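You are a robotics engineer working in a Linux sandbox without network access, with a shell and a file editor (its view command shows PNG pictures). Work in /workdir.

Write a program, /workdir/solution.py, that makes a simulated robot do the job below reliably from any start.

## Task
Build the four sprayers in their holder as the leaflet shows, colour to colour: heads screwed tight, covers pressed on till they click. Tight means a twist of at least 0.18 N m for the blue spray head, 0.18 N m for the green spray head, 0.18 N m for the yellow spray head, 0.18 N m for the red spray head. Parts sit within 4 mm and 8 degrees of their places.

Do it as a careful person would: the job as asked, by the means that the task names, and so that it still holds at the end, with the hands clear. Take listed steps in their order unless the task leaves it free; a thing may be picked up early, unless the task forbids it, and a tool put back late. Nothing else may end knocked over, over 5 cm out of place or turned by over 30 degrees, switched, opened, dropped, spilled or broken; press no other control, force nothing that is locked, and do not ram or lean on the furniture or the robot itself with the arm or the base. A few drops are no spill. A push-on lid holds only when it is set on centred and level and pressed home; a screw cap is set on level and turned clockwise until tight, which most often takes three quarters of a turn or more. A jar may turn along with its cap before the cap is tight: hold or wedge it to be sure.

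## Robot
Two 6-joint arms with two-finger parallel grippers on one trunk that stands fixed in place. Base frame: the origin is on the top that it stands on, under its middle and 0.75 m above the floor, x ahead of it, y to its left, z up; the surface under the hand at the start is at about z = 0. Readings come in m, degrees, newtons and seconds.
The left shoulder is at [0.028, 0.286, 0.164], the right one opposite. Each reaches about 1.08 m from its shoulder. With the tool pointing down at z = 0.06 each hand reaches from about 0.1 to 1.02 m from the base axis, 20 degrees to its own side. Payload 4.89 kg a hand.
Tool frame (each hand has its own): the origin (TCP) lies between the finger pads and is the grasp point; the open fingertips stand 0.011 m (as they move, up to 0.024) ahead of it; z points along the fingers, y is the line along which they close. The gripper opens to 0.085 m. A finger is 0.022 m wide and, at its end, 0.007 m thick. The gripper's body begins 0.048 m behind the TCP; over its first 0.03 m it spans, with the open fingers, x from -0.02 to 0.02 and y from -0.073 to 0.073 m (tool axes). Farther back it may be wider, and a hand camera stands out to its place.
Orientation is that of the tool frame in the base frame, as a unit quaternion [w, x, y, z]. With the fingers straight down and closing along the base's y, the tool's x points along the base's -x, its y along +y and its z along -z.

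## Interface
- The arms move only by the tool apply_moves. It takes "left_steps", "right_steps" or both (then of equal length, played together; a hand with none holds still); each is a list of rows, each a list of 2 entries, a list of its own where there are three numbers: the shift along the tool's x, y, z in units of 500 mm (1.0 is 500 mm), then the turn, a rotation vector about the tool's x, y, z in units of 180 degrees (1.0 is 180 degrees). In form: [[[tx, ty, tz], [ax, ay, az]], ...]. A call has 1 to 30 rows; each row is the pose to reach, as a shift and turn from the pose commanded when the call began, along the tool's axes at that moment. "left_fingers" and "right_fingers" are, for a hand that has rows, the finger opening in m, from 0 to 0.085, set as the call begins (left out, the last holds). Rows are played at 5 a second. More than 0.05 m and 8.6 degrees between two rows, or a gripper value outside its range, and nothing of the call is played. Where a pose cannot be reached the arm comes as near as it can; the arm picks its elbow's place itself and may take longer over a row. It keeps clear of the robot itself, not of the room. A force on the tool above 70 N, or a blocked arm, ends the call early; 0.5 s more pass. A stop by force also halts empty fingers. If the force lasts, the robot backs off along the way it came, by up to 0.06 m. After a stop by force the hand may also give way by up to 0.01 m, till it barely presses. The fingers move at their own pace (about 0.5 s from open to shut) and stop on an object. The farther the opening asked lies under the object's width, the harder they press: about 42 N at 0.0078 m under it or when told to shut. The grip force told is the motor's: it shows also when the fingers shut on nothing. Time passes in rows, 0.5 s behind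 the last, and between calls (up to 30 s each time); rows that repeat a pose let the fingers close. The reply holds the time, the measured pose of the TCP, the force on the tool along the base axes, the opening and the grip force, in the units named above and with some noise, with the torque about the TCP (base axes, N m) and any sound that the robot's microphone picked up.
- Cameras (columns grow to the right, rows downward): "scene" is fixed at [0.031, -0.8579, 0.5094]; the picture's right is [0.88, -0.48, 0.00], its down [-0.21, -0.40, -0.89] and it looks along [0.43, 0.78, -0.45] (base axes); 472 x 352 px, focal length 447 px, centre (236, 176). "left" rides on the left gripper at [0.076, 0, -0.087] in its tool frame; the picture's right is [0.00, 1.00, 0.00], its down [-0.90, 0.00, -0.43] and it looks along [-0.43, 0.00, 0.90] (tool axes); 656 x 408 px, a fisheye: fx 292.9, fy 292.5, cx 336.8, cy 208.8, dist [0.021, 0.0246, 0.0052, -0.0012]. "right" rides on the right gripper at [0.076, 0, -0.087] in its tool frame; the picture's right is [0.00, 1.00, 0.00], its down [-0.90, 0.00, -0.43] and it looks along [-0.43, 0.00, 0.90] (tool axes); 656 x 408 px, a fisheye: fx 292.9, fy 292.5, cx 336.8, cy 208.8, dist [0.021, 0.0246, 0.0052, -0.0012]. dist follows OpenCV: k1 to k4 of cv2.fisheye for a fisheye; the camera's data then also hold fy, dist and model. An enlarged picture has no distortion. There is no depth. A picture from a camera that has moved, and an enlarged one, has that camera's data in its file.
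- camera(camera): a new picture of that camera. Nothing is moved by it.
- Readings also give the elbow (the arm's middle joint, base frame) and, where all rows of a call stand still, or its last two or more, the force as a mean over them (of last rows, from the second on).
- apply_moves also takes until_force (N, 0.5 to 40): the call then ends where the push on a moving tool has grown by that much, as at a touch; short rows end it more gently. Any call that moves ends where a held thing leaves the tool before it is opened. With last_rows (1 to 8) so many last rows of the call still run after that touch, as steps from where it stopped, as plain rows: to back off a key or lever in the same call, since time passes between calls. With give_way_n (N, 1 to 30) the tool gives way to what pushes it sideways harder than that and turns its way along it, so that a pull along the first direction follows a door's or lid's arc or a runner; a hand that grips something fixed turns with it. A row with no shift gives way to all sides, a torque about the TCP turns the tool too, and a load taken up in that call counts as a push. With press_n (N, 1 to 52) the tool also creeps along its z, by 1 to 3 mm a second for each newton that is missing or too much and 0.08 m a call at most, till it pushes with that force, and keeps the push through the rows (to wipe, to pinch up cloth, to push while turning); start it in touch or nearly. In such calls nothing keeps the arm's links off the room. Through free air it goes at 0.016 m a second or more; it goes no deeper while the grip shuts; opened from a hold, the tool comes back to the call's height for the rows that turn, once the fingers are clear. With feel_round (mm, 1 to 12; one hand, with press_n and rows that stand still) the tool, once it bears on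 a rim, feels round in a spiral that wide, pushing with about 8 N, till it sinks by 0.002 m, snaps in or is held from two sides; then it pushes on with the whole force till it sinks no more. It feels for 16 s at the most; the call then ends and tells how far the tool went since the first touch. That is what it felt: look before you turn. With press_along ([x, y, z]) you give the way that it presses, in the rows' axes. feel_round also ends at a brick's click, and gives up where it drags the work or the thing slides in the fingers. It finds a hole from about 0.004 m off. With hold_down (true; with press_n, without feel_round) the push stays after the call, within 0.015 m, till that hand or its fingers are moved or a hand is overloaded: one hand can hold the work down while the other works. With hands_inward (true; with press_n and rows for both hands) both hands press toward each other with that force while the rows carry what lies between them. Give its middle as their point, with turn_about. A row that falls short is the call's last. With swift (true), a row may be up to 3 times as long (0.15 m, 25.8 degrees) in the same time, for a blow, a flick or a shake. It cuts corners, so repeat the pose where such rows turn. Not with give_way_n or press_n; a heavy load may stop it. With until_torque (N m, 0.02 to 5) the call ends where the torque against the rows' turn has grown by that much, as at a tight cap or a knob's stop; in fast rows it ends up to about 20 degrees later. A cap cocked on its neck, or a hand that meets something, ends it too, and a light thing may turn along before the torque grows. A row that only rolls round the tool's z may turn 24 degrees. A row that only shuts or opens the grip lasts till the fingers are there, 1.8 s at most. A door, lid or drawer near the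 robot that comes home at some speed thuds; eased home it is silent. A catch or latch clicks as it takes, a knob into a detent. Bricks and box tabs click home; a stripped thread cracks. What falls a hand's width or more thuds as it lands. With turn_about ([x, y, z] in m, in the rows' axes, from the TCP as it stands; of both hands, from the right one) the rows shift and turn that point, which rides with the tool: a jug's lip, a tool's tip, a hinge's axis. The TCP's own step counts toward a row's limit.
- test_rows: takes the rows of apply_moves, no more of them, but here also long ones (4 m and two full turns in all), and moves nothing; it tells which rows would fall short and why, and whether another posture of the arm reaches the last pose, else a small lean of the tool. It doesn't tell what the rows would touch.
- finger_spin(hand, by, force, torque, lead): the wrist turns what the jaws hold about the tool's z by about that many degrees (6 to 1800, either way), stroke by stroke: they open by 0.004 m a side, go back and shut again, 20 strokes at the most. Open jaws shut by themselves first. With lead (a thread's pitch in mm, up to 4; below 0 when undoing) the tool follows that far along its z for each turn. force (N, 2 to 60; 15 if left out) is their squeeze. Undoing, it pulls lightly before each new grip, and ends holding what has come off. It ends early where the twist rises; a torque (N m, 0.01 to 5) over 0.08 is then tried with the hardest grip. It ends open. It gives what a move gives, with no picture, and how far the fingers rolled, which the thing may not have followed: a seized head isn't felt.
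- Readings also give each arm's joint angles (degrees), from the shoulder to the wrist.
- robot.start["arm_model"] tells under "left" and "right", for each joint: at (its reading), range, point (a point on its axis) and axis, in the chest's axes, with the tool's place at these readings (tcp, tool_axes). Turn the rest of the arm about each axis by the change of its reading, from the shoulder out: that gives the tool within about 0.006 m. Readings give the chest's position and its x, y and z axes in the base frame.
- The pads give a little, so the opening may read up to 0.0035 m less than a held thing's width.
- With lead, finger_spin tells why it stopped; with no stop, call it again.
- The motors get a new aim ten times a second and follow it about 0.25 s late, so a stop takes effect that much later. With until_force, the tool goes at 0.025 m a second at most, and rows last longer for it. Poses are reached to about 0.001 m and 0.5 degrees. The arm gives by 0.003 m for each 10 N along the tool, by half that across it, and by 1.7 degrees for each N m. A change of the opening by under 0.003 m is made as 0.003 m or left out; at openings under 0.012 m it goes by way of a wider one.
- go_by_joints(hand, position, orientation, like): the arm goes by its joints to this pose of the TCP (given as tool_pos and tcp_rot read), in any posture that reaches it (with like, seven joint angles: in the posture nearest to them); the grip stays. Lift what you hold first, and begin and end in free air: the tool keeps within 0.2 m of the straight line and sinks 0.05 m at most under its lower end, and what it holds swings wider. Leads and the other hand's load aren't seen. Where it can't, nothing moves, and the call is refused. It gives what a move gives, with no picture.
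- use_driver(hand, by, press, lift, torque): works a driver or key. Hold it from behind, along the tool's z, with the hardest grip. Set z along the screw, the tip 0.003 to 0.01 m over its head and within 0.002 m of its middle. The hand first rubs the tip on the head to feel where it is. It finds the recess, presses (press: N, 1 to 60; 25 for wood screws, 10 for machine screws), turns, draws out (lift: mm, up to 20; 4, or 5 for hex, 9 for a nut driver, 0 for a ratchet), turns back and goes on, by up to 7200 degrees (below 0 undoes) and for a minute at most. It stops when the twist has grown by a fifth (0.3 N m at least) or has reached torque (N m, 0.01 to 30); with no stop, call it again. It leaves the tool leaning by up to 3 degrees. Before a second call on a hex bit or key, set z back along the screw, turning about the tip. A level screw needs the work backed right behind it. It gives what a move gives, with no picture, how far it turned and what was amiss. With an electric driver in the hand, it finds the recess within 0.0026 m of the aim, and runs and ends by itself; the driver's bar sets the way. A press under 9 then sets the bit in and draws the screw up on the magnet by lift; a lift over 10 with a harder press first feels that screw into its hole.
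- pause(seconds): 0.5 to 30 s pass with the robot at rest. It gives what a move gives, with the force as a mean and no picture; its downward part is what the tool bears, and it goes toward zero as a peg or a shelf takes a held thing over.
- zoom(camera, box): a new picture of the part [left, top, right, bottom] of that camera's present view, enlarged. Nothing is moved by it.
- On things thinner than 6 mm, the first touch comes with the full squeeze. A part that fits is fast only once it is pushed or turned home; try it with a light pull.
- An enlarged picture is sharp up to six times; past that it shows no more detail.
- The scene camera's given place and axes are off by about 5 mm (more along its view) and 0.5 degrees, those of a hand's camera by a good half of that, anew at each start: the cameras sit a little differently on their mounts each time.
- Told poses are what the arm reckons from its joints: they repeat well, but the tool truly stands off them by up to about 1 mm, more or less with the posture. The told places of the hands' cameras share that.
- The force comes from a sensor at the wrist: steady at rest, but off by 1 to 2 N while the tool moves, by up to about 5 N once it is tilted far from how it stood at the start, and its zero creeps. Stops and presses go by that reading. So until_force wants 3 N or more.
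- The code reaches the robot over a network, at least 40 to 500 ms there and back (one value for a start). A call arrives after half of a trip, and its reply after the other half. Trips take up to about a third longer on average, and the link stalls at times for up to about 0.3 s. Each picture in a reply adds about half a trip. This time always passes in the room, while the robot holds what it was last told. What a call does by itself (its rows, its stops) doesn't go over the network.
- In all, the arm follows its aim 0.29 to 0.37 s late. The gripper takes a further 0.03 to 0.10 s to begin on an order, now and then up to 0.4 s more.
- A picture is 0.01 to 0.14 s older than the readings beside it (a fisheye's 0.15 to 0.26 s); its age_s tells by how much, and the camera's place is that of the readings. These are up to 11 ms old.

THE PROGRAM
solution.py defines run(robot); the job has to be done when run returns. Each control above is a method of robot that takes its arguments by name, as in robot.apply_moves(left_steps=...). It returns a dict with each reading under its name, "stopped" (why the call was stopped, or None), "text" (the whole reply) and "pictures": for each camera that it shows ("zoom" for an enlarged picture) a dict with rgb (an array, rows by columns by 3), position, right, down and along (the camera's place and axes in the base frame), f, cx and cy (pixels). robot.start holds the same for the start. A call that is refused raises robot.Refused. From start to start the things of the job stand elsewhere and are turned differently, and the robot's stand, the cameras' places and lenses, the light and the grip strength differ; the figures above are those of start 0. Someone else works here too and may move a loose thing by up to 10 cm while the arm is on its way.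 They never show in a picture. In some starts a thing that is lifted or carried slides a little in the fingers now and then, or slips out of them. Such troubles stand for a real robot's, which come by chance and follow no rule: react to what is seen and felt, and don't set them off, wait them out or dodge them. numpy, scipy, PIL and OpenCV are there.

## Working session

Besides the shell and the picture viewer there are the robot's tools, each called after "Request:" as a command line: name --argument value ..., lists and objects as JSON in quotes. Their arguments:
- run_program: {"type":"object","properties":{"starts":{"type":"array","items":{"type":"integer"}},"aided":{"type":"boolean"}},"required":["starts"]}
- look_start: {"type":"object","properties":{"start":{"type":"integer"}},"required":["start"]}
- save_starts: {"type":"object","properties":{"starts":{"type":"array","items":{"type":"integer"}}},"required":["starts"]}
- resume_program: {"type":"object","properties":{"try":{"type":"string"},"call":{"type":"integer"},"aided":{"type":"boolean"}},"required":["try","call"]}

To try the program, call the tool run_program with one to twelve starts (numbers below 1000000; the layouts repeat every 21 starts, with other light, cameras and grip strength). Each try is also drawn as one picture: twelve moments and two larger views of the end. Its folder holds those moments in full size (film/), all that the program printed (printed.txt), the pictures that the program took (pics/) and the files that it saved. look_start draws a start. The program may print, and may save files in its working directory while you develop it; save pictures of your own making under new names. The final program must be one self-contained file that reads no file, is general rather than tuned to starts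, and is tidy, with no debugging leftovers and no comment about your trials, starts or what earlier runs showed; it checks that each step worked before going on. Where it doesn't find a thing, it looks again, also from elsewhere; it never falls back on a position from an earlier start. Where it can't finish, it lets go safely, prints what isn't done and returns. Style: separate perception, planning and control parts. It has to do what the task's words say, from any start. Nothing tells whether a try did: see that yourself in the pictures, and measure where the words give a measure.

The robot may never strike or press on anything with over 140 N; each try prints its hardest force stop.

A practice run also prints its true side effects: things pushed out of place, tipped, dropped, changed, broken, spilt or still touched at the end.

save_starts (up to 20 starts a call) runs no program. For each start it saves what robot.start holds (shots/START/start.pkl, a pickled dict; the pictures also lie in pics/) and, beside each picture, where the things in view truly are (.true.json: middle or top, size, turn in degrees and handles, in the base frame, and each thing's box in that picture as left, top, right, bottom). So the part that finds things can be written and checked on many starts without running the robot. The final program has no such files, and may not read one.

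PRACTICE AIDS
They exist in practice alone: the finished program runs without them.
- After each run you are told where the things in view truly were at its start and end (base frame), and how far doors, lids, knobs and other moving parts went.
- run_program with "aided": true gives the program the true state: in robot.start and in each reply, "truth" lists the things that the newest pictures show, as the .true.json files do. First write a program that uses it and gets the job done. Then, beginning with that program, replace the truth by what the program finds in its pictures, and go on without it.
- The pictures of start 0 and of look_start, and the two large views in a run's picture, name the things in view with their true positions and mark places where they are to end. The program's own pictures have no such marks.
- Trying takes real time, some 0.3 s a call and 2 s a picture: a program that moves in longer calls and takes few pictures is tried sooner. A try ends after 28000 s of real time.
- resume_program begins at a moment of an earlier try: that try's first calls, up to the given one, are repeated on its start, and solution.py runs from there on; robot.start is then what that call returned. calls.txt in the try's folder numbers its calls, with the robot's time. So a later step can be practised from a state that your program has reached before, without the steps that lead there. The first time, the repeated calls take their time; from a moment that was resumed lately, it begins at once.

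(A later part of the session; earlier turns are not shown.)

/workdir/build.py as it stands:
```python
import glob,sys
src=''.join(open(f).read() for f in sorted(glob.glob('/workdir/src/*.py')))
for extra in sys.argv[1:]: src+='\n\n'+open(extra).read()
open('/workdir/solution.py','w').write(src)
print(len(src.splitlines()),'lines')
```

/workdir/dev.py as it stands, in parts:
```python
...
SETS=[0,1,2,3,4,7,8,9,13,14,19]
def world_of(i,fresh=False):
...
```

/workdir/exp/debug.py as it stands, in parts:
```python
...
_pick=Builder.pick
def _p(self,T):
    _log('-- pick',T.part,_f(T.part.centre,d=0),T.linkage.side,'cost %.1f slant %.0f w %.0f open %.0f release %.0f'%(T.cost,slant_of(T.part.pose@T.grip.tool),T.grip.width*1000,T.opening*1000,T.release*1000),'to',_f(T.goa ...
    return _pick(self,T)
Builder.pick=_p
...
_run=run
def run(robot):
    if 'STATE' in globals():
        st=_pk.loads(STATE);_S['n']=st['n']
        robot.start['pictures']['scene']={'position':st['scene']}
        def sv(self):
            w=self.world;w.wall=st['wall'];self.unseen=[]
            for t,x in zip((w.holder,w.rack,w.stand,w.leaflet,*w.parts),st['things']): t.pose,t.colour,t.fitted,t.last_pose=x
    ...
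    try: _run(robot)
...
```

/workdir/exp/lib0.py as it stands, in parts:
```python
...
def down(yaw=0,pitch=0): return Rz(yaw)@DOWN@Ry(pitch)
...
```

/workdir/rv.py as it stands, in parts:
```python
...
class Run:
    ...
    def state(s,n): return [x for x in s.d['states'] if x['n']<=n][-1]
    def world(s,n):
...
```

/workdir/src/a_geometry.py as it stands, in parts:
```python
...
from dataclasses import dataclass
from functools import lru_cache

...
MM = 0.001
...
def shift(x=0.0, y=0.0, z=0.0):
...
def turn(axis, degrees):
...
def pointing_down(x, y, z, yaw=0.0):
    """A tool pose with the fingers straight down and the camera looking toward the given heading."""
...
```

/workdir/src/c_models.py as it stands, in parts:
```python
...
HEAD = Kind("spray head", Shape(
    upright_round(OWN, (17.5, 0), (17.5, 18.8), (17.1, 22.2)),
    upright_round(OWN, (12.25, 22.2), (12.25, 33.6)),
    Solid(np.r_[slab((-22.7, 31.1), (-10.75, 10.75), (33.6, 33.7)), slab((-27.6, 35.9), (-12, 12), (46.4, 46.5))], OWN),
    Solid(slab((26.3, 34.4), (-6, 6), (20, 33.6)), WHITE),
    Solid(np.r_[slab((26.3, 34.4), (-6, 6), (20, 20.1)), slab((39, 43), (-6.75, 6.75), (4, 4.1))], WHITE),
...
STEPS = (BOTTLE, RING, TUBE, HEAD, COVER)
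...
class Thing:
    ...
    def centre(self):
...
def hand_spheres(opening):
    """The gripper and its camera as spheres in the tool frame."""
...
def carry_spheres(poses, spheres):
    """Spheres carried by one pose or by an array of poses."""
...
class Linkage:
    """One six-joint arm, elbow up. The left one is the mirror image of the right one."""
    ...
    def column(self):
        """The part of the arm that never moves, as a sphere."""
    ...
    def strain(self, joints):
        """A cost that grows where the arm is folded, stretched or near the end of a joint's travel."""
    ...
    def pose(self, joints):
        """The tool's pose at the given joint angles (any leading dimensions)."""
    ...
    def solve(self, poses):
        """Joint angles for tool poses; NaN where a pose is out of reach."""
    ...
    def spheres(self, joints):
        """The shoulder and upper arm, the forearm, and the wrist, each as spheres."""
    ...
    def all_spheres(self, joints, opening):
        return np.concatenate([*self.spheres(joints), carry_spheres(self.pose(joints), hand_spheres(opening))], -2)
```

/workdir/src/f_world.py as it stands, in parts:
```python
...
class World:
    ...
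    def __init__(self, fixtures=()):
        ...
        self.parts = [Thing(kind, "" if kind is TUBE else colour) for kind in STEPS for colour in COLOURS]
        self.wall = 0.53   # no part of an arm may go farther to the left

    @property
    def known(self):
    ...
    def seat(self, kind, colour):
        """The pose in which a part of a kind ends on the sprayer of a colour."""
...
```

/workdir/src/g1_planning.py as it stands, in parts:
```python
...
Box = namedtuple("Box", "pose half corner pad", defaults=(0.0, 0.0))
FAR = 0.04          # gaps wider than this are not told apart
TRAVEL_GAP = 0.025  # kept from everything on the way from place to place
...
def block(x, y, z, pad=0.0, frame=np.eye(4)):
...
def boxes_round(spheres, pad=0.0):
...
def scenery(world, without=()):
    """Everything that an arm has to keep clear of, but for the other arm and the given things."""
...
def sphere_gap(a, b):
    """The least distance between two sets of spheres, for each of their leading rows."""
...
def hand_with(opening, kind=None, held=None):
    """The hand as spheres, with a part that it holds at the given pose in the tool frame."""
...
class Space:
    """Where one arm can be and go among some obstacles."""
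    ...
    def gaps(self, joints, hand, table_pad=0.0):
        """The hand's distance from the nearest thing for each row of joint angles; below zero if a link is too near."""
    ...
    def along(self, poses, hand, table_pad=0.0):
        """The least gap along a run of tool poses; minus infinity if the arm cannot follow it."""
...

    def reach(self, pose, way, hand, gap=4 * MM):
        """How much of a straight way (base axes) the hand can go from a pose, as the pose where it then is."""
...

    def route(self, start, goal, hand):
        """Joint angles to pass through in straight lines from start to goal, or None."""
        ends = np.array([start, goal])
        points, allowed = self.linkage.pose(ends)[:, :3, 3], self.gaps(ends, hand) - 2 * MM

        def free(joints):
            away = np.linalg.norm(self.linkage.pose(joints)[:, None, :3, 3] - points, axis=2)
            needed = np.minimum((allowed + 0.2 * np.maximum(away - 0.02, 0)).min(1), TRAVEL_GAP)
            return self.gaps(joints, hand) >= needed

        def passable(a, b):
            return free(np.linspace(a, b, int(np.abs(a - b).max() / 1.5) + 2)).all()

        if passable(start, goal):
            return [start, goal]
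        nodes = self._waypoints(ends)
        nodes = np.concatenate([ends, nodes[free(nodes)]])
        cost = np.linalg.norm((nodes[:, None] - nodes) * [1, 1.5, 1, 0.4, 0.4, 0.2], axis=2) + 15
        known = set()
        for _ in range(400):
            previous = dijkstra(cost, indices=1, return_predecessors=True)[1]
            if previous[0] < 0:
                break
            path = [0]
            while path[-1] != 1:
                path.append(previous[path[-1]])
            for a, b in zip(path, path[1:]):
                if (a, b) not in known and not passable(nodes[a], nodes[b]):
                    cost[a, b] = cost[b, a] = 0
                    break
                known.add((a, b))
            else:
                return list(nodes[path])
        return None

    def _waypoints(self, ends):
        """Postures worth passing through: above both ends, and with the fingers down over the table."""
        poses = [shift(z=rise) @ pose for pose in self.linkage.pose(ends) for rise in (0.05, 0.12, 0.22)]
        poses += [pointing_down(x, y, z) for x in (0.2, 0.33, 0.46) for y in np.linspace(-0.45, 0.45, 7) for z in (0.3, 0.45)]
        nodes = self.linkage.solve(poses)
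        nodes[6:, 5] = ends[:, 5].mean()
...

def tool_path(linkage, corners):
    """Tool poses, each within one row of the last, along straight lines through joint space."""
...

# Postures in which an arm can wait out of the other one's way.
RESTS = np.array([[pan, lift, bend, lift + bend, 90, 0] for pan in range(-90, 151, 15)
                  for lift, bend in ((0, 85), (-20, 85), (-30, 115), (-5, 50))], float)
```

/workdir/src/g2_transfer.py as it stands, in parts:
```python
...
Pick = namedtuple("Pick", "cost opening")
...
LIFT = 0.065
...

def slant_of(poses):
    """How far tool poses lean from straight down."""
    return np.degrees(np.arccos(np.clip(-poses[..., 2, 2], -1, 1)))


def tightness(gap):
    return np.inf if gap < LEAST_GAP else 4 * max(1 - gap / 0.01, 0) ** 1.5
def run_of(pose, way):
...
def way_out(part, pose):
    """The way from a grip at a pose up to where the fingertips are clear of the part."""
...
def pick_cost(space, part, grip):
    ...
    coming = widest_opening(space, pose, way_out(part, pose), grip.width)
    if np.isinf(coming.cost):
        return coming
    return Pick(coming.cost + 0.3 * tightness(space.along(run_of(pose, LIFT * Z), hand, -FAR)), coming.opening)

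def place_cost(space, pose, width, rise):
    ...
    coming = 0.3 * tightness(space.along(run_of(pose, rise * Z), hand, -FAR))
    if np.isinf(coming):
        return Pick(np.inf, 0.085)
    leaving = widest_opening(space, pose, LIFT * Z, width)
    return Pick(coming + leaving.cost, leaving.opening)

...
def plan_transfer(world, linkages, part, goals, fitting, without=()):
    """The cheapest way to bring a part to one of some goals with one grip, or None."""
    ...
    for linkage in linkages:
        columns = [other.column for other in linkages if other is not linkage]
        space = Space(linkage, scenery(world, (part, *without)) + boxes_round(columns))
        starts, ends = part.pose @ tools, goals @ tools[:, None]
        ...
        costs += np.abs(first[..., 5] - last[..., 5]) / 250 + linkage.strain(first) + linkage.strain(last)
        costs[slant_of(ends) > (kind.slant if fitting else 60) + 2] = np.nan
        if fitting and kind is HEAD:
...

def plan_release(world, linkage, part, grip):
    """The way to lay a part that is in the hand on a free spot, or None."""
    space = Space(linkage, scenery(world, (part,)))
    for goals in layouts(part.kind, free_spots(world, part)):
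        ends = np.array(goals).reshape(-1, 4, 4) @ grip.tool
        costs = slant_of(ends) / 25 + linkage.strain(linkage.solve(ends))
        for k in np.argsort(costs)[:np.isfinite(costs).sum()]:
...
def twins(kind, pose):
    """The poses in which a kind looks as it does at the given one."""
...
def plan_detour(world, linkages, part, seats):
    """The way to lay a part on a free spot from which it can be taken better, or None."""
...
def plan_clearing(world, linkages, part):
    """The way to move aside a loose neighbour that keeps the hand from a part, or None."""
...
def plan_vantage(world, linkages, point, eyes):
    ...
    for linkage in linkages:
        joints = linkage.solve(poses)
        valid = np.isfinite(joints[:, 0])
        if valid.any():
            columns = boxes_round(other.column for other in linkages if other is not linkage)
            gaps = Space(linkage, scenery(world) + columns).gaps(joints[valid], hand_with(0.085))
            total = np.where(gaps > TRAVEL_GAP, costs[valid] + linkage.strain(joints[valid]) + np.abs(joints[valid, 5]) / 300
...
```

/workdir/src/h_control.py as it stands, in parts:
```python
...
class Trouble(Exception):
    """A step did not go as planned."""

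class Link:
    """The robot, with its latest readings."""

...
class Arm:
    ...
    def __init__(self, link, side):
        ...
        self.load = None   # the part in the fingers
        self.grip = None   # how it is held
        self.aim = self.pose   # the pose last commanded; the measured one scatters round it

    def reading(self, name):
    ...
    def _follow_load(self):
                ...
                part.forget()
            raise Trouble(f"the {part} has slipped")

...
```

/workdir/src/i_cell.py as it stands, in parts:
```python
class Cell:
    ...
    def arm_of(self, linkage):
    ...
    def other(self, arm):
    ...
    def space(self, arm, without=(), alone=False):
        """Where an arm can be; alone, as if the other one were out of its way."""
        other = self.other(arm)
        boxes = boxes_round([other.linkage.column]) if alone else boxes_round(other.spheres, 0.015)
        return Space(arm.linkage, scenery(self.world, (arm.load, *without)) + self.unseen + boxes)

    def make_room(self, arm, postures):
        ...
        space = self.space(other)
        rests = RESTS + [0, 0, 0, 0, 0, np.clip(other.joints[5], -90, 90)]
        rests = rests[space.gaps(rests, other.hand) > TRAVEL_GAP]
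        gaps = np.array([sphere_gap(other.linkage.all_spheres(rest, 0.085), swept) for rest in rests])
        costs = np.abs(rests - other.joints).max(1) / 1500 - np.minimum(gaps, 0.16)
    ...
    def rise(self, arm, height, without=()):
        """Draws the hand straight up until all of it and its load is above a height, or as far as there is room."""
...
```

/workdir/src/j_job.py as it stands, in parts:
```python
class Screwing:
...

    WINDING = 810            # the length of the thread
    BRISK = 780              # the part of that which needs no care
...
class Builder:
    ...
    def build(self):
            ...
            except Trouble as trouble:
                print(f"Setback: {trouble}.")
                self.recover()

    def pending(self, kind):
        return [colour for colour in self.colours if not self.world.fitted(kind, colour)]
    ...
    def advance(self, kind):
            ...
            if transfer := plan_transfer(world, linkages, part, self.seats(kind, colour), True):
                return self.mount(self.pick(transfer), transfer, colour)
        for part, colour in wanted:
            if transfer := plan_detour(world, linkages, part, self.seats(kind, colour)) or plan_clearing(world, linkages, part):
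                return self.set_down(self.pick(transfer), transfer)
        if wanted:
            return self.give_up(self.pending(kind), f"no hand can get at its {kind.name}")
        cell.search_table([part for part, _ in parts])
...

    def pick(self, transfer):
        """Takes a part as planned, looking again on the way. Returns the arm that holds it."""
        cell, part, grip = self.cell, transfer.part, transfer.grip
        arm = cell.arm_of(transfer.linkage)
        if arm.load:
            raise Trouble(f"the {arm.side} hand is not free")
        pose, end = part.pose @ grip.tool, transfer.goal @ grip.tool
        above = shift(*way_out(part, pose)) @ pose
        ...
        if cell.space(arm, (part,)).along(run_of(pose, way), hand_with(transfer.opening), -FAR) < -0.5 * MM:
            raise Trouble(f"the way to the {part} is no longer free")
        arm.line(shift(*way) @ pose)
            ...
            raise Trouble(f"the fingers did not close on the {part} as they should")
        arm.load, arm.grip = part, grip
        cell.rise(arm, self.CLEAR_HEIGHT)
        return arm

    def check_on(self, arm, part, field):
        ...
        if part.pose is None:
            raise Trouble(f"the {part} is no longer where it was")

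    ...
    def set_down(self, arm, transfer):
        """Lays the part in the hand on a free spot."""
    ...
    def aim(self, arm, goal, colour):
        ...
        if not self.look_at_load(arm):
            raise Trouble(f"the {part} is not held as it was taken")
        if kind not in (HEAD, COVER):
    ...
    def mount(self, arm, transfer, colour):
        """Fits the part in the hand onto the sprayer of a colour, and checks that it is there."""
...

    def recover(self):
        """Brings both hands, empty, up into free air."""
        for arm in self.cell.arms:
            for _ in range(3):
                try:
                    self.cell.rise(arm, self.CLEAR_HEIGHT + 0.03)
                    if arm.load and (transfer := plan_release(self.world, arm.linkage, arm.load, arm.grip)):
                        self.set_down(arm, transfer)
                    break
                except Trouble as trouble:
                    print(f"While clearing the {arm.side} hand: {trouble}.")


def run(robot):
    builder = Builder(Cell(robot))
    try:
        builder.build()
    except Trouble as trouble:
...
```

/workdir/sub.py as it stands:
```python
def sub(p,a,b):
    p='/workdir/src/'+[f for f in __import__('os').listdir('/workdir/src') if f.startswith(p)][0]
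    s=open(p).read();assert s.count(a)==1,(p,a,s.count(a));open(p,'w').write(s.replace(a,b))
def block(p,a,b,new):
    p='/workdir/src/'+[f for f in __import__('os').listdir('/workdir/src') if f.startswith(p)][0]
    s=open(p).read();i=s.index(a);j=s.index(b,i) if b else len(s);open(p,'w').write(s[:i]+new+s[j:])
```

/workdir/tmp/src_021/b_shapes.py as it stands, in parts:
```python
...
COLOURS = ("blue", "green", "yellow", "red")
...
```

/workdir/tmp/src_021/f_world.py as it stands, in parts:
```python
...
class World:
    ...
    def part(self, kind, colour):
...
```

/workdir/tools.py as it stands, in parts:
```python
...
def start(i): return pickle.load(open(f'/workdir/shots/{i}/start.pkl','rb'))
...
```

```bash
cd /workdir && cat > t.py <<'E'
from sub import *
block('g1','    def route(self, start, goal, hand):','def tool_path','''    def route(self, start, goal, hand):
        """Joint angles to pass through in straight lines from start to goal, or None."""
        ends = np.array([start, goal])
        return self._search(ends, hand, TRAVEL_GAP) or self._search(ends, hand, TRAVEL_GAP / 2)

    def _search(self, ends, hand, gap):
        """The shortest way between two postures that keeps a gap from everything, but for near its ends."""
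        points, allowed = self.linkage.pose(ends)[:, :3, 3], self.gaps(ends, hand) - 2 * MM

        def free(joints):
            away = np.linalg.norm(self.linkage.pose(joints)[:, None, :3, 3] - points, axis=2)
            return self.gaps(joints, hand) >= np.minimum((allowed + 0.2 * np.maximum(away - 0.02, 0)).min(1), gap)

        def passable(a, b):
            joints = np.linspace(a, b, int(np.abs(a - b).max() / 1.5) + 2)
            return free(joints[2::6]).all() and free(joints).all()

        if passable(*ends):
            return list(ends)
        nodes = self._waypoints(ends)
        nodes = np.concatenate([ends, nodes[free(nodes)]])
        cost = np.linalg.norm((nodes[:, None] - nodes) * [1, 1.5, 1, 0.4, 0.4, 0.2], axis=2) + 15
        known = set()
        for _ in range(600):
            previous = dijkstra(cost, indices=1, return_predecessors=True)[1]
            if previous[0] < 0:
                break
            path = [0]
            while path[-1] != 1:
                path.append(previous[path[-1]])
            for a, b in zip(path, path[1:]):
                if (a, b) not in known and not passable(nodes[a], nodes[b]):
                    cost[a, b] = cost[b, a] = 0
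                    break
                known.add((a, b))
            else:
                return list(nodes[path])
        return None

    def _waypoints(self, ends):
        """Postures worth passing through: above and round both ends, and with the fingers down over the table."""
        ways = [rise * Z for rise in (0.05, 0.12, 0.22)] + [0.07 * Z + 0.09 * side for side in (X, -X, Y, -Y)]
        near = self.linkage.solve([shift(*way) @ pose for pose in self.linkage.pose(ends) for way in ways])
        raised = [end - [0, lift, 0, lift * level, 0, 0] for end in ends for lift in (8, 20) for level in (0, 1)]
        over = self.linkage.solve([pointing_down(x, y, z) for x in (0.2, 0.33, 0.46) for y in np.linspace(-0.45, 0.45, 7)
                                   for z in (0.3, 0.45)])
        over[:, 5] = ends[:, 5].mean()
        nodes = np.concatenate([near, raised, over])
        return nodes[np.all((nodes > self.linkage.LOW) & (nodes < self.linkage.HIGH), axis=1)]


''')
sub('g1','''    def reach(self, pose, way''','''    def rests(self, hand, roll=0.0):
        """The postures in which the arm can wait out of the other one's way."""
        rests = np.array([[pan, lift, bend, lift + bend, 90, roll] for pan in range(-90, 151, 15)
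                          for lift, bend in ((0, 85), (-20, 85), (-30, 115), (-5, 50))], float)
        return rests[self.gaps(rests, hand) > TRAVEL_GAP]

    def reach(self, pose, way''')
block('g1','''

# Postures in which an arm can wait''',None,'')
sub('i_','''        rests = RESTS + [0, 0, 0, 0, 0, np.clip(other.joints[5], -90, 90)]
        rests = rests[space.gaps(rests, other.hand) > TRAVEL_GAP]
''','''        rests = space.rests(other.hand, np.clip(other.joints[5], -90, 90))
''')
sub('j_','WINDING = 810 ','WINDING = 819 ')
E
python t.py; tail -5 src/g1_planning.py
```

```text
        steps = np.array([separation(p, q) for p, q in zip(fine, fine[1:])]) / [0.04, 7.5]
        rows = np.r_[0, np.cumsum(np.maximum(steps.max(1), np.abs(a - b).max() / 40 / 10) + 1e-6)]
        shares = np.interp(np.linspace(0, rows[-1], int(rows[-1]) + 2)[1:], rows, np.linspace(0, 1, 41))
        poses += [*linkage.pose(a + shares[:, None] * (b - a)), fine[-1]]
    return poses
```

```bash
cd /workdir && cat > t.py <<'E'
from sub import *
sub('a_','from functools import lru_cache','from functools import cached_property, lru_cache')
sub('c_','''        return np.concatenate([*self.spheres(joints), carry_spheres(self.pose(joints), hand_spheres(opening))], -2)''',
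'''        return np.concatenate([*self.spheres(joints), carry_spheres(self.pose(joints), hand_spheres(opening))], -2)

    def bulk(self, joints):
        """The arm as spheres, without its fingers."""
        hand = hand_spheres(0.0)
        return np.concatenate([*self.spheres(joints), carry_spheres(self.pose(joints), hand[hand[:, 3] > 0.015])], -2)''')
sub('f_','''        self.wall = 0.53   # no part of an arm may go farther to the left
''','''        self.wall = 0.53    # no part of an arm may go farther to the left
        self.shunned = []   # arms with tool poses at which they have had trouble
''')
sub('g1','''def tool_path(''','''class Workspace(Space):
    """Where one arm can work while the other one waits out of its way."""

    def __init__(self, world, linkages, linkage, without=()):
        self.world, self.other = world, linkages[linkage is linkages[0]]
        super().__init__(linkage, scenery(world, without) + boxes_round([self.other.column]))

    @cached_property
    def _berths(self):
        return self.other.bulk(Space(self.other, scenery(self.world)).rests(hand_with(0.085)))

    def leaves_room(self, pose):
        """Whether the other arm has somewhere to wait while the tool is at a pose."""
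        return sphere_gap(self._berths, self.linkage.bulk(self.linkage.solve(pose))).max(initial=0) > 0.04

    def postures(self, poses):
        """Joint angles for tool poses; NaN where a pose is out of reach or like one that has given trouble."""
        joints = self.linkage.solve(poses)
        for linkage, pose in self.world.shunned:
            if linkage is self.linkage:
                near = np.linalg.norm((poses - pose)[..., :3, 3], axis=-1) < 0.02
                joints[near & (np.linalg.norm((poses - pose)[..., :3, :3], axis=(-1, -2)) < 0.6)] = np.nan
        return joints

    def effort(self, poses):
        """What it costs to work with the tool at each of some poses and to rise from there."""
        above = self.linkage.strain(self.linkage.solve(shift(z=0.11) @ poses))
        return slant_of(poses) / 25 + self.linkage.strain(self.postures(poses)) + np.fmin(above, 2) / 2


def slant_of(poses):
    """How far tool poses lean from straight down."""
    return np.degrees(np.arccos(np.clip(-poses[..., 2, 2], -1, 1)))


def tool_path(''')
sub('g2','''def slant_of(poses):
    """How far tool poses lean from straight down."""
    return np.degrees(np.arccos(np.clip(-poses[..., 2, 2], -1, 1)))


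''','')
sub('g2','''    if np.isinf(coming.cost):
        return coming
    return Pick(coming.cost''','''    if np.isinf(coming.cost) or not space.leaves_room(pose):
        return Pick(np.inf, 0.085)
    return Pick(coming.cost''')
sub('g2','''    if np.isinf(coming):
''','''    if np.isinf(coming) or not space.leaves_room(pose):
''')
block('g2','''        columns = [other.column for other in linkages if other is not linkage]
        space''','''        costs[slant_of(ends) >''','''        space = Workspace(world, linkages, linkage, (part, *without))
        starts, ends = part.pose @ tools, goals @ tools[:, None]
        first, last = linkage.solve(starts)[:, None], linkage.solve(ends)
        costs = (np.array([grip.cost for grip in usable]) + space.effort(starts))[:, None] + space.effort(ends)
        costs += np.abs(first[..., 5] - last[..., 5]) / 250
''')
sub('g2','''def plan_release(world, linkage, part, grip):''','''def plan_release(world, linkages, linkage, part, grip):''')
sub('g2','''    space = Space(linkage, scenery(world, (part,)))
''','''    space = Workspace(world, linkages, linkage, (part,))
''')
sub('g2','''costs = slant_of(ends) / 25 + linkage.strain(linkage.solve(ends))''','''costs = space.effort(ends)''')
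sub('g2','''            columns = boxes_round(other.column for other in linkages if other is not linkage)
            gaps = Space(linkage, scenery(world) + columns).gaps(''','''            gaps = Workspace(world, linkages, linkage).gaps(''')
sub('g2','''        joints = linkage.solve(poses)
        valid''','''        joints = linkage.solve(poses)
        valid''')
E
python t.py; cat > pl.py <<'E'
from rv import *
from tools import start
from multiprocessing import Pool
def one(i):
    w,_=world_of(i);st=start(i);L=[Linkage(s,st) for s in('right','left')];out=[f'== {i}']
    w.fixtures=[Box(shift(*l.column[:2],0.02),np.array([0.078,0.078,0.02]),0.078) for l in L]
    for kind in STEPS:
        row=[]
        for c in COLOURS[::-1]:
            p=[p for p in w.parts if p.kind is kind and not p.fitted and p.colour in(c,'')][0];seat=w.seat(kind,c)
            if p.pose is None: row.append('MISSING');p.pose=seat;p.fitted=True;p.colour=c;continue
            seats=twins(kind,seat@turn(Z,819) if kind is HEAD else seat)
            for n in range(5):
                t=time.process_time();T=plan_transfer(w,L,p,seats,True);tag=''
                if T is None: T=plan_detour(w,L,p,seats);tag='DOWN'
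                if T is None: T=plan_clearing(w,L,p);tag='CLEAR'
                if T is None: row.append(f'NONE({p.centre.round(2)})');break
                row.append(f'{tag}{T.linkage.side[0]} {T.cost:.1f} s{slant_of(T.part.pose@T.grip.tool):.0f} +{(T.opening-T.grip.width)*1000:.0f} ({time.process_time()-t:.1f}s)')
                T.part.pose=T.goal
                if not tag: break
            p.pose=seat;p.fitted=True;p.colour=c
        out.append('  '+kind.name[-5:]+' '+' | '.join(row))
    return '\n'.join(out)
if __name__=='__main__':
    with Pool(2) as p:
        for r in p.imap(one,[int(a) for a in sys.argv[1:]] or SETS): print(r,flush=True)
E
OMP_NUM_THREADS=1 python pl.py
```

```text
== 0
  ottle l 0.1 s0 +20 (0.2s) | l 2.4 s10 +20 (0.1s) | l 0.2 s0 +20 (0.1s) | r 0.3 s0 +20 (0.0s)
   ring l 2.4 s10 +20 (3.8s) | l 0.8 s0 +20 (1.3s) | l 0.9 s0 +20 (1.4s) | l 0.7 s0 +20 (0.8s)
   tube l 0.8 s0 +20 (1.1s) | r 0.4 s0 +20 (0.3s) | r 0.5 s0 +20 (0.4s) | r 0.8 s0 +20 (0.3s)
   head r 0.4 s0 +20 (0.2s) | r 0.8 s0 +20 (0.1s) | r 0.7 s0 +20 (0.1s) | r 0.7 s0 +20 (0.0s)
  cover l 2.2 s10 +20 (0.4s) | l 0.8 s0 +20 (0.1s) | r 3.8 s0 +20 (0.2s) | DOWNl 5.8 s20 +20 (1.0s) | l 2.0 s10 +20 (0.1s)
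== 1
  ottle l 0.2 s0 +20 (0.2s) | r 0.2 s0 +20 (0.0s) | l 0.3 s0 +20 (0.1s) | l 0.2 s0 +20 (0.1s)
   ring r 3.1 s0 +20 (1.0s) | l 0.7 s0 +20 (0.6s) | l 0.7 s0 +20 (0.7s) | l 4.3 s20 +20 (2.3s)
   tube l 0.8 s0 +20 (1.3s) | r 0.4 s0 +20 (0.4s) | r 0.7 s0 +20 (0.4s) | r 0.5 s0 +20 (0.3s)
   head r 0.6 s0 +20 (0.1s) | l 0.3 s0 +20 (0.0s) | r 0.3 s0 +20 (0.0s) | r 1.2 s0 +20 (0.1s)
  cover l 0.7 s0 +20 (0.1s) | r 0.6 s0 +20 (0.0s) | r 7.5 s10 +20 (0.5s) | r 2.2 s10 +20 (0.2s)
== 2
  ottle l 0.2 s0 +20 (0.1s) | r 1.7 s0 +20 (0.0s) | l 0.1 s0 +20 (0.0s) | r 0.0 s0 +20 (0.0s)
   ring l 0.8 s0 +20 (1.3s) | l 0.7 s0 +20 (0.8s) | l 1.1 s0 +20 (1.6s) | r 1.0 s0 +20 (1.3s)
   tube r 0.5 s0 +20 (0.3s) | l 0.9 s0 +20 (1.0s) | r 0.5 s0 +20 (0.3s) | r 0.8 s0 +20 (0.3s)
   head DOWNl 1.4 s10 +20 (0.3s) | l 0.7 s0 +20 (0.0s) | r 0.7 s0 +20 (0.0s) | r 0.7 s0 +20 (0.0s) | r 0.8 s0 +20 (0.0s)
  cover l 5.6 s10 +20 (0.5s) | r 2.3 s0 +13 (0.5s) | r 2.0 s10 +20 (0.1s) | r 0.8 s0 +20 (0.0s)
== 3
  ottle l 0.1 s0 +20 (0.0s) | l 1.0 s0 +20 (0.1s) | l 0.9 s0 +20 (0.0s) | r 0.3 s0 +20 (0.0s)
   ring r 4.5 s20 +20 (4.3s) | l 2.4 s10 +20 (3.2s) | r 0.7 s0 +20 (0.4s) | l 0.8 s0 +20 (0.7s)
   tube l 0.4 s0 +20 (1.0s) | l 0.4 s0 +20 (1.1s) | r 0.4 s0 +20 (0.3s) | l 0.5 s0 +20 (0.6s)
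   head DOWNr 1.4 s10 +20 (0.2s) | r 0.6 s0 +20 (0.0s) | r 0.8 s0 +20 (0.0s) | DOWNr 1.4 s10 +20 (0.3s) | r 0.8 s0 +20 (0.0s) | r 0.6 s0 +20 (0.1s)
  cover l 5.9 s10 +20 (0.5s) | l 0.5 s0 +20 (0.1s) | DOWNr 4.8 s30 +20 (1.0s) | r 0.8 s0 +20 (0.1s) | r 0.6 s0 +20 (0.1s)
== 4
  ottle r 1.2 s0 +20 (0.1s) | r 1.1 s0 +20 (0.0s) | l 0.0 s0 +20 (0.1s) | r 0.2 s0 +20 (0.0s)
   ring l 0.7 s0 +20 (0.9s) | l 0.7 s0 +20 (0.8s) | l 0.7 s0 +20 (0.9s) | r 5.0 s20 +20 (4.5s)
   tube l 0.4 s0 +20 (0.9s) | r 0.4 s0 +20 (0.3s) | r 0.5 s0 +20 (0.6s) | l 0.4 s0 +20 (0.6s)
   head r 0.8 s0 +20 (0.0s) | l 0.3 s0 +20 (0.1s) | DOWNr 9.6 s0 +7 (2.2s) | DOWNr 12.2 s40 +7 (0.1s) | r 0.4 s0 +20 (0.0s) | l 0.4 s0 +20 (0.0s)
  cover l 2.0 s10 +20 (0.1s) | l 0.6 s0 +20 (0.1s) | r 2.8 s10 +20 (0.4s) | r 0.7 s0 +20 (0.1s)
== 7
  ottle l 0.1 s0 +20 (0.1s) | r 0.3 s0 +20 (0.0s) | r 0.0 s0 +20 (0.0s) | r 0.0 s0 +20 (0.0s)
   ring l 2.4 s10 +20 (3.3s) | l 3.9 s10 +20 (4.9s) | l 0.7 s0 +20 (0.9s) | l 2.4 s10 +20 (1.7s)
   tube l 0.4 s0 +20 (1.1s) | l 0.4 s0 +20 (0.7s) | r 0.4 s0 +20 (0.4s) | l 0.5 s0 +20 (0.7s)
   head l 2.7 s0 +20 (0.1s) | l 0.7 s0 +20 (0.1s) | r 1.2 s18 +20 (0.0s) | r 0.5 s0 +20 (0.0s)
  cover DOWNr 4.8 s30 +20 (0.7s) | l 0.6 s0 +20 (0.1s) | DOWNr 6.8 s30 +20 (0.6s) | r 0.6 s0 +20 (0.0s) | r 0.8 s0 +20 (0.0s) | r 7.8 s10 +20 (0.6s)
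== 8
  ottle l 0.8 s0 +20 (0.1s) | r 2.6 s10 +20 (0.5s) | l 0.5 s0 +20 (0.1s) | r 0.3 s0 +20 (0.0s)
   ring l 0.7 s0 +20 (0.8s) | l 0.7 s0 +20 (0.7s) | l 0.7 s0 +20 (0.7s) | l 1.0 s0 +20 (1.2s)
   tube l 0.4 s0 +20 (1.1s) | r 0.4 s0 +20 (0.4s) | r 0.4 s0 +20 (0.4s) | l 0.5 s0 +20 (0.7s)
   head r 0.6 s0 +20 (0.1s) | r 2.5 s16 +20 (0.1s) | DOWNr 14.4 s20 +7 (3.1s) | DOWNl 11.9 s50 +7 (0.2s) | l 0.9 s0 +20 (0.1s) | l 0.8 s0 +20 (0.1s)
  cover r 0.6 s0 +20 (0.0s) | r 0.8 s0 +20 (0.1s) | l 0.8 s0 +20 (0.1s) | r 0.6 s0 +20 (0.0s)
== 9
  ottle l 0.1 s0 +20 (0.1s) | r 0.4 s0 +20 (0.0s) | l 0.2 s0 +20 (0.1s) | l 0.1 s0 +20 (0.1s)
   ring r 2.6 s0 +20 (1.5s) | l 0.7 s0 +20 (0.8s) | l 0.7 s0 +20 (0.7s) | l 0.7 s0 +20 (1.2s)
   tube l 0.9 s0 +20 (0.8s) | r 0.5 s0 +20 (0.3s) | r 0.7 s0 +20 (0.3s) | r 0.4 s0 +20 (0.3s)
   head r 0.8 s0 +20 (0.0s) | r 0.3 s0 +20 (0.1s) | r 0.6 s0 +20 (0.0s) | r 1.4 s0 +20 (0.1s)
  cover l 3.2 s10 +20 (0.3s) | DOWNr 5.4 s20 +20 (0.5s) | r 2.2 s10 +20 (0.1s) | r 0.4 s0 +20 (0.0s) | r 0.5 s0 +20 (0.0s)
== 13
  ottle r 0.3 s0 +20 (0.0s) | l 0.3 s0 +20 (0.1s) | l 1.9 s0 +20 (0.1s) | r 0.2 s0 +20 (0.0s)
   ring l 0.7 s0 +20 (1.1s) | r 0.7 s0 +20 (0.8s) | l 2.2 s10 +20 (1.8s) | r 2.8 s10 +20 (3.8s)
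   tube l 0.4 s0 +20 (1.0s) | r 0.4 s0 +20 (0.6s) | l 0.4 s0 +20 (0.7s) | r 0.5 s0 +20 (0.7s)
   head r 0.6 s0 +20 (0.0s) | l 0.9 s0 +20 (0.0s) | r 0.9 s0 +20 (0.1s) | l 1.0 s0 +20 (0.0s)
  cover r 0.7 s0 +20 (0.0s) | r 0.7 s0 +20 (0.1s) | r 0.5 s0 +20 (0.1s) | r 6.3 s0 +20 (0.4s)
== 14
  ottle l 0.1 s0 +20 (0.1s) | l 0.2 s0 +20 (0.1s) | l 0.2 s0 +20 (0.1s) | r 0.1 s0 +20 (0.0s)
   ring l 3.0 s10 +20 (4.0s) | l 6.6 s30 +20 (3.0s) | l 3.0 s10 +20 (1.1s) | l 0.7 s0 +20 (0.7s)
   tube l 0.8 s0 +20 (0.8s) | r 0.4 s0 +20 (0.3s) | r 0.5 s0 +20 (0.3s) | r 0.7 s0 +20 (0.3s)
   head r 0.9 s0 +20 (0.0s) | r 0.8 s0 +20 (0.0s) | r 2.0 s0 +20 (0.0s) | r 0.8 s0 +20 (0.0s)
  cover l 0.7 s0 +20 (0.1s) | l 0.6 s1 +20 (0.1s) | r 0.9 s0 +20 (0.1s) | r 0.6 s0 +20 (0.0s)
== 19
  ottle l 0.4 s0 +20 (0.1s) | r 0.2 s0 +20 (0.0s) | r 0.0 s0 +20 (0.0s) | r 0.2 s0 +20 (0.0s)
   ring l 0.7 s0 +20 (0.9s) | r 2.3 s10 +20 (3.1s) | r 0.7 s0 +20 (0.4s) | r 1.2 s0 +20 (1.4s)
   tube l 0.4 s0 +20 (0.6s) | r 0.4 s0 +20 (0.6s) | r 0.4 s0 +20 (0.6s) | r 0.4 s0 +20 (0.6s)
   head r 2.5 s13 +20 (0.0s) | l 0.8 s6 +20 (0.0s) | r 0.7 s0 +20 (0.0s) | l 3.7 s4 +20 (0.0s)
  cover r 0.8 s0 +20 (0.0s) | r 2.0 s10 +20 (0.1s) | l 0.5 s0 +20 (0.1s) | DOWNl 7.6 s20 +20 (0.2s) | l 0.6 s0 +20 (0.1s)
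```

```bash
cd /workdir && cat > t.py <<'E'
from rv import *
from tools import start
R=Run('026_start4');w=R.world(498);st=start(4);L=[Linkage(s,st) for s in('right','left')]
w.fixtures=[Box(shift(*l.column[:2],0.02),np.array([0.078,0.078,0.02]),0.078) for l in L]+boxes_round([(*R.state(63)['scene'],0.12)])
p=[p for p in w.parts if p.kind is HEAD and p.colour=='green'][0]
T=plan_detour(w,L,p,twins(HEAD,w.seat(HEAD,'green')))
pose=p.pose@T.grip.tool;end=T.goal@T.grip.tool
print(T.linkage.side,T.cost,T.goal[:3,3])
above=shift(*way_out(p,pose))@pose
rests=Space(L[1],scenery(w)).rests(hand_with(.085))
for P_ in pose,above,end:
    g=sphere_gap(L[1].bulk(rests),L[0].bulk(L[0].solve(P_)))
    print([(r[:3].tolist(),round(x,3)) for r,x in zip(rests,g) if x>0.02])
print(L[1].solve(pointing_down(.019,.0569,.6222,-40.5)))
E
OMP_NUM_THREADS=1 python t.py
```

```text
right 12.453031173178719 [0.1457 0.2301 0.    ]
[([60.0, -5.0, 50.0], np.float64(0.03)), ([75.0, -5.0, 50.0], np.float64(0.052))]
[([60.0, -5.0, 50.0], np.float64(0.04)), ([75.0, -5.0, 50.0], np.float64(0.073))]
[([0.0, 0.0, 85.0], np.float64(0.037)), ([0.0, -20.0, 85.0], np.float64(0.037)), ([0.0, -30.0, 115.0], np.float64(0.037)), ([0.0, -5.0, 50.0], np.float64(0.037)), ([15.0, 0.0, 85.0], np.float64(0.072)), ([15.0, -20.0, 85.0], np.float64(0.072)), ([15.0, -30.0, 115.0], np.float64(0.071)), ([15.0, -5.0, 50.0], np.float64(0.072)), ([30.0, 0.0, 85.0], np.float64(0.088)), ([30.0, -20.0, 85.0], np.float64(0.088)), ([30.0, -5.0, 50.0], np.float64(0.088)), ([45.0, 0.0, 85.0], np.float64(0.034)), ([45.0, -5.0, 50.0], np.float64(0.088)), ([60.0, -5.0, 50.0], np.float64(0.088)), ([75.0, 0.0, 85.0], np.float64(0.026)), ([75.0, -5.0, 50.0], np.float64(0.088))]
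[74.9249 -5.0832 50.1481 45.0649 90.     34.4249]
```

```bash
cd /workdir && cat > t.py <<'E'
from sub import *
block('g1','    def leaves_room(self, pose):','def slant_of','''    def crowding(self, pose):
        """A cost that grows as the tool at a pose leaves the other arm less room to wait in."""
        gap = sphere_gap(self._berths, self.linkage.bulk(self.linkage.solve(pose))).max(initial=0)
        return 25 * max(0.1 - gap, 0) if gap > 0.055 else np.inf

    def effort(self, poses, wariness=5.0):
        """What it costs to work with the tool at each of some poses, and more where that has given trouble."""
        here, above = (self.linkage.strain(self.linkage.solve(shift(z=rise) @ poses)) for rise in (0, 0.11))
        costs = slant_of(poses) / 25 + here + np.fmin(above, 2)
        for linkage, pose in self.world.shunned:
            if linkage is self.linkage:
                near = np.linalg.norm((poses - pose)[..., :3, 3], axis=-1) < 0.02
                costs[near & (np.linalg.norm((poses - pose)[..., :3, :3], axis=(-1, -2)) < 0.6)] += wariness
        return costs


''')
sub('g2','''    if np.isinf(coming.cost) or not space.leaves_room(pose):
        return Pick(np.inf, 0.085)
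    return Pick(coming.cost + 0.3 * tightness(space.along(run_of(pose, LIFT * Z), hand, -FAR)), coming.opening)''','''    if np.isinf(coming.cost):
        return coming
    leaving = 0.3 * tightness(space.along(run_of(pose, LIFT * Z), hand, -FAR))
    return Pick(coming.cost + leaving + space.crowding(pose), coming.opening)''')
sub('g2','''    if np.isinf(coming) or not space.leaves_room(pose):
''','''    if np.isinf(coming):
''')
sub('g2','return Pick(coming + leaving.cost, leaving.opening)','return Pick(coming + leaving.cost + space.crowding(pose), leaving.opening)')
sub('g2','space.effort(starts))','space.effort(starts, np.inf))')
sub('h_','''class Link:
''','''class Mishap(Trouble):
    """Trouble that came by chance and says nothing against the plan."""


class Link:
''')
sub('h_','raise Trouble(f"the {part} has slipped")','raise Mishap(f"the {part} has slipped")')
sub('h_','''        self.grip = None   # how it is held
''','''        self.grip = None   # how it is held
        self.way_back = None   # the transfer that puts it back where it was
''')
sub('i_','''        other = self.other(arm)
        boxes = boxes_round([other.linkage.column]) if alone else boxes_round(other.spheres, 0.015)
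''','''        other = self.other(arm)
        boxes = boxes_round([other.linkage.column]) if alone else boxes_round(other.spheres, 0.015)
''')
sub('j_','raise Trouble(f"the {part} is no longer where it was")','raise Mishap(f"the {part} is no longer where it was")')
sub('j_','raise Trouble(f"the way to the {part} is no longer free")','raise Mishap(f"the way to the {part} is no longer free")')
sub('j_','raise Trouble(f"the {part} is not held as it was taken")','raise Mishap(f"the {part} is not held as it was taken")')
sub('j_','''                return self.mount(self.pick(transfer), transfer, colour)''','''                return self.carry_out(transfer, colour)''')
sub('j_','''                return self.set_down(self.pick(transfer), transfer)
        if wanted:
''','''                return self.carry_out(transfer)
        if wanted and world.shunned:
            return world.shunned.clear()
        if wanted:
''')
sub('j_','''    def pick(self, transfer):
        """Takes a part as planned, looking again on the way. Returns the arm that holds it."""
        cell, part, grip = self.cell, transfer.part, transfer.grip
        arm = cell.arm_of(transfer.linkage)
        if arm.load:
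            raise Trouble(f"the {arm.side} hand is not free")
''','''    def carry_out(self, transfer, colour=None):
        """Takes a part and fits it onto the sprayer of a colour, or else lays it down."""
        arm, place = self.cell.arm_of(transfer.linkage), transfer.part.pose
        try:
            self.pick(arm, transfer)
            place = transfer.goal
            self.mount(arm, transfer, colour) if colour else self.set_down(arm, transfer)
        except Trouble as trouble:
            if not isinstance(trouble, Mishap):
                self.world.shunned.append((arm.linkage, place @ transfer.grip.tool))
            raise

    def pick(self, arm, transfer):
        """Takes a part as planned, looking again on the way."""
        cell, part, grip = self.cell, transfer.part, transfer.grip
''')
sub('j_','''        arm.load, arm.grip = part, grip
        cell.rise(arm, self.CLEAR_HEIGHT)
        return arm
''','''        arm.load, arm.grip, arm.way_back = part, grip, transfer._replace(goal=part.pose, release=transfer.opening)
        cell.rise(arm, self.CLEAR_HEIGHT)
''')
block('j_','    def recover(self):','def run(robot)','''    def recover(self):
        """Brings both hands, empty, up into free air. True if that worked."""
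        cell = self.cell
        for arm in cell.arms:
            for attempt in range(4):
                try:
                    cell.rise(arm, self.CLEAR_HEIGHT + 0.03)
                    if arm.load:
                        release = attempt < 2 and plan_release(self.world, cell.linkages, arm.linkage, arm.load, arm.grip)
                        self.set_down(arm, release or arm.way_back)
                    break
                except Trouble as trouble:
                    print(f"While clearing the {arm.side} hand: {trouble}.")
        return not any(arm.load for arm in cell.arms)


''')
sub('j_','''                print(f"Setback: {trouble}.")
                self.recover()
''','''                print(f"Setback: {trouble}.")
                if not self.recover():
                    raise Trouble("a part cannot be laid down") from None
''')
E
python t.py; python - <<'E'
s=open('/workdir/exp/debug.py').read()
s=s.replace('def _p(self,T):','def _p(self,arm,T):').replace('return _pick(self,T)','return _pick(self,arm,T)')
open('/workdir/exp/debug.py','w').write(s)
E
OMP_NUM_THREADS=1 python pl.py 0 4 8 19; python build.py exp/debug.py
```

```text
== 0
  ottle l 0.1 s0 +20 (0.2s) | r 3.1 s10 +20 (0.1s) | l 0.2 s0 +20 (0.1s) | r 0.3 s0 +20 (0.0s)
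   ring l 2.4 s10 +20 (4.1s) | l 0.8 s0 +20 (1.5s) | l 0.9 s0 +20 (1.6s) | l 0.7 s0 +20 (0.9s)
   tube l 1.3 s0 +20 (1.1s) | r 0.4 s0 +20 (0.4s) | r 0.5 s0 +20 (0.4s) | r 0.8 s0 +20 (0.4s)
   head r 0.4 s0 +20 (0.1s) | l 0.9 s0 +20 (0.1s) | r 0.7 s0 +20 (0.0s) | r 0.7 s0 +20 (0.0s)
  cover l 2.2 s10 +20 (0.4s) | l 0.8 s0 +20 (0.1s) | r 4.1 s0 +20 (0.2s) | DOWNl 5.8 s20 +20 (1.2s) | l 0.5 s0 +20 (0.1s)
== 4
  ottle r 1.2 s0 +20 (0.2s) | r 1.1 s0 +20 (0.0s) | l 0.0 s0 +20 (0.1s) | r 0.2 s0 +20 (0.0s)
   ring l 0.7 s0 +20 (0.9s) | l 0.8 s0 +20 (1.0s) | l 3.2 s10 +20 (1.9s) | r 5.0 s20 +20 (3.5s)
   tube l 0.4 s0 +20 (1.2s) | r 0.4 s0 +20 (0.4s) | r 0.5 s0 +20 (0.4s) | l 0.5 s0 +20 (0.8s)
   head r 0.8 s0 +20 (0.1s) | l 0.3 s0 +20 (0.1s) | DOWNr 10.7 s0 +7 (3.6s) | DOWNr 13.3 s40 +7 (0.2s) | r 1.0 s0 +20 (0.0s) | l 0.4 s0 +20 (0.0s)
  cover l 2.0 s10 +20 (0.1s) | l 0.6 s0 +20 (0.1s) | r 2.8 s10 +20 (0.5s) | r 0.7 s0 +20 (0.1s)
== 8
  ottle l 0.8 s0 +20 (0.1s) | r 2.6 s10 +20 (0.7s) | l 0.5 s0 +20 (0.1s) | r 0.3 s0 +20 (0.0s)
   ring l 0.7 s0 +20 (0.9s) | l 0.7 s0 +20 (1.0s) | l 1.2 s0 +20 (0.9s) | l 1.7 s0 +20 (1.8s)
   tube l 0.4 s0 +20 (1.0s) | r 0.4 s0 +20 (0.4s) | r 0.4 s0 +20 (0.4s) | l 0.5 s0 +20 (0.7s)
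   head r 0.6 s0 +20 (0.1s) | l 2.9 s16 +20 (0.1s) | DOWNr 16.3 s30 +7 (3.0s) | DOWNl 11.9 s50 +7 (0.2s) | l 0.9 s0 +20 (0.1s) | l 0.8 s0 +20 (0.1s)
  cover r 0.6 s0 +20 (0.0s) | r 0.8 s0 +20 (0.1s) | l 0.8 s0 +20 (0.1s) | r 0.6 s0 +20 (0.0s)
== 19
  ottle l 0.4 s0 +20 (0.1s) | r 0.2 s0 +20 (0.0s) | r 0.0 s0 +20 (0.0s) | r 0.2 s0 +20 (0.0s)
   ring l 0.7 s0 +20 (1.3s) | r 2.3 s10 +20 (2.6s) | r 0.7 s0 +20 (0.3s) | r 1.2 s0 +20 (0.9s)
   tube l 0.4 s0 +20 (0.4s) | r 0.4 s0 +20 (0.4s) | r 0.4 s0 +20 (0.4s) | r 0.4 s0 +20 (0.4s)
   head r 2.5 s13 +20 (0.0s) | l 0.8 s6 +20 (0.0s) | r 1.5 s0 +20 (0.0s) | l 4.3 s4 +20 (0.0s)
  cover r 0.8 s0 +20 (0.0s) | r 3.6 s10 +20 (0.1s) | l 0.5 s0 +20 (0.0s) | DOWNl 7.8 s20 +20 (0.1s) | l 0.6 s0 +20 (0.1s)
2292 lines
```

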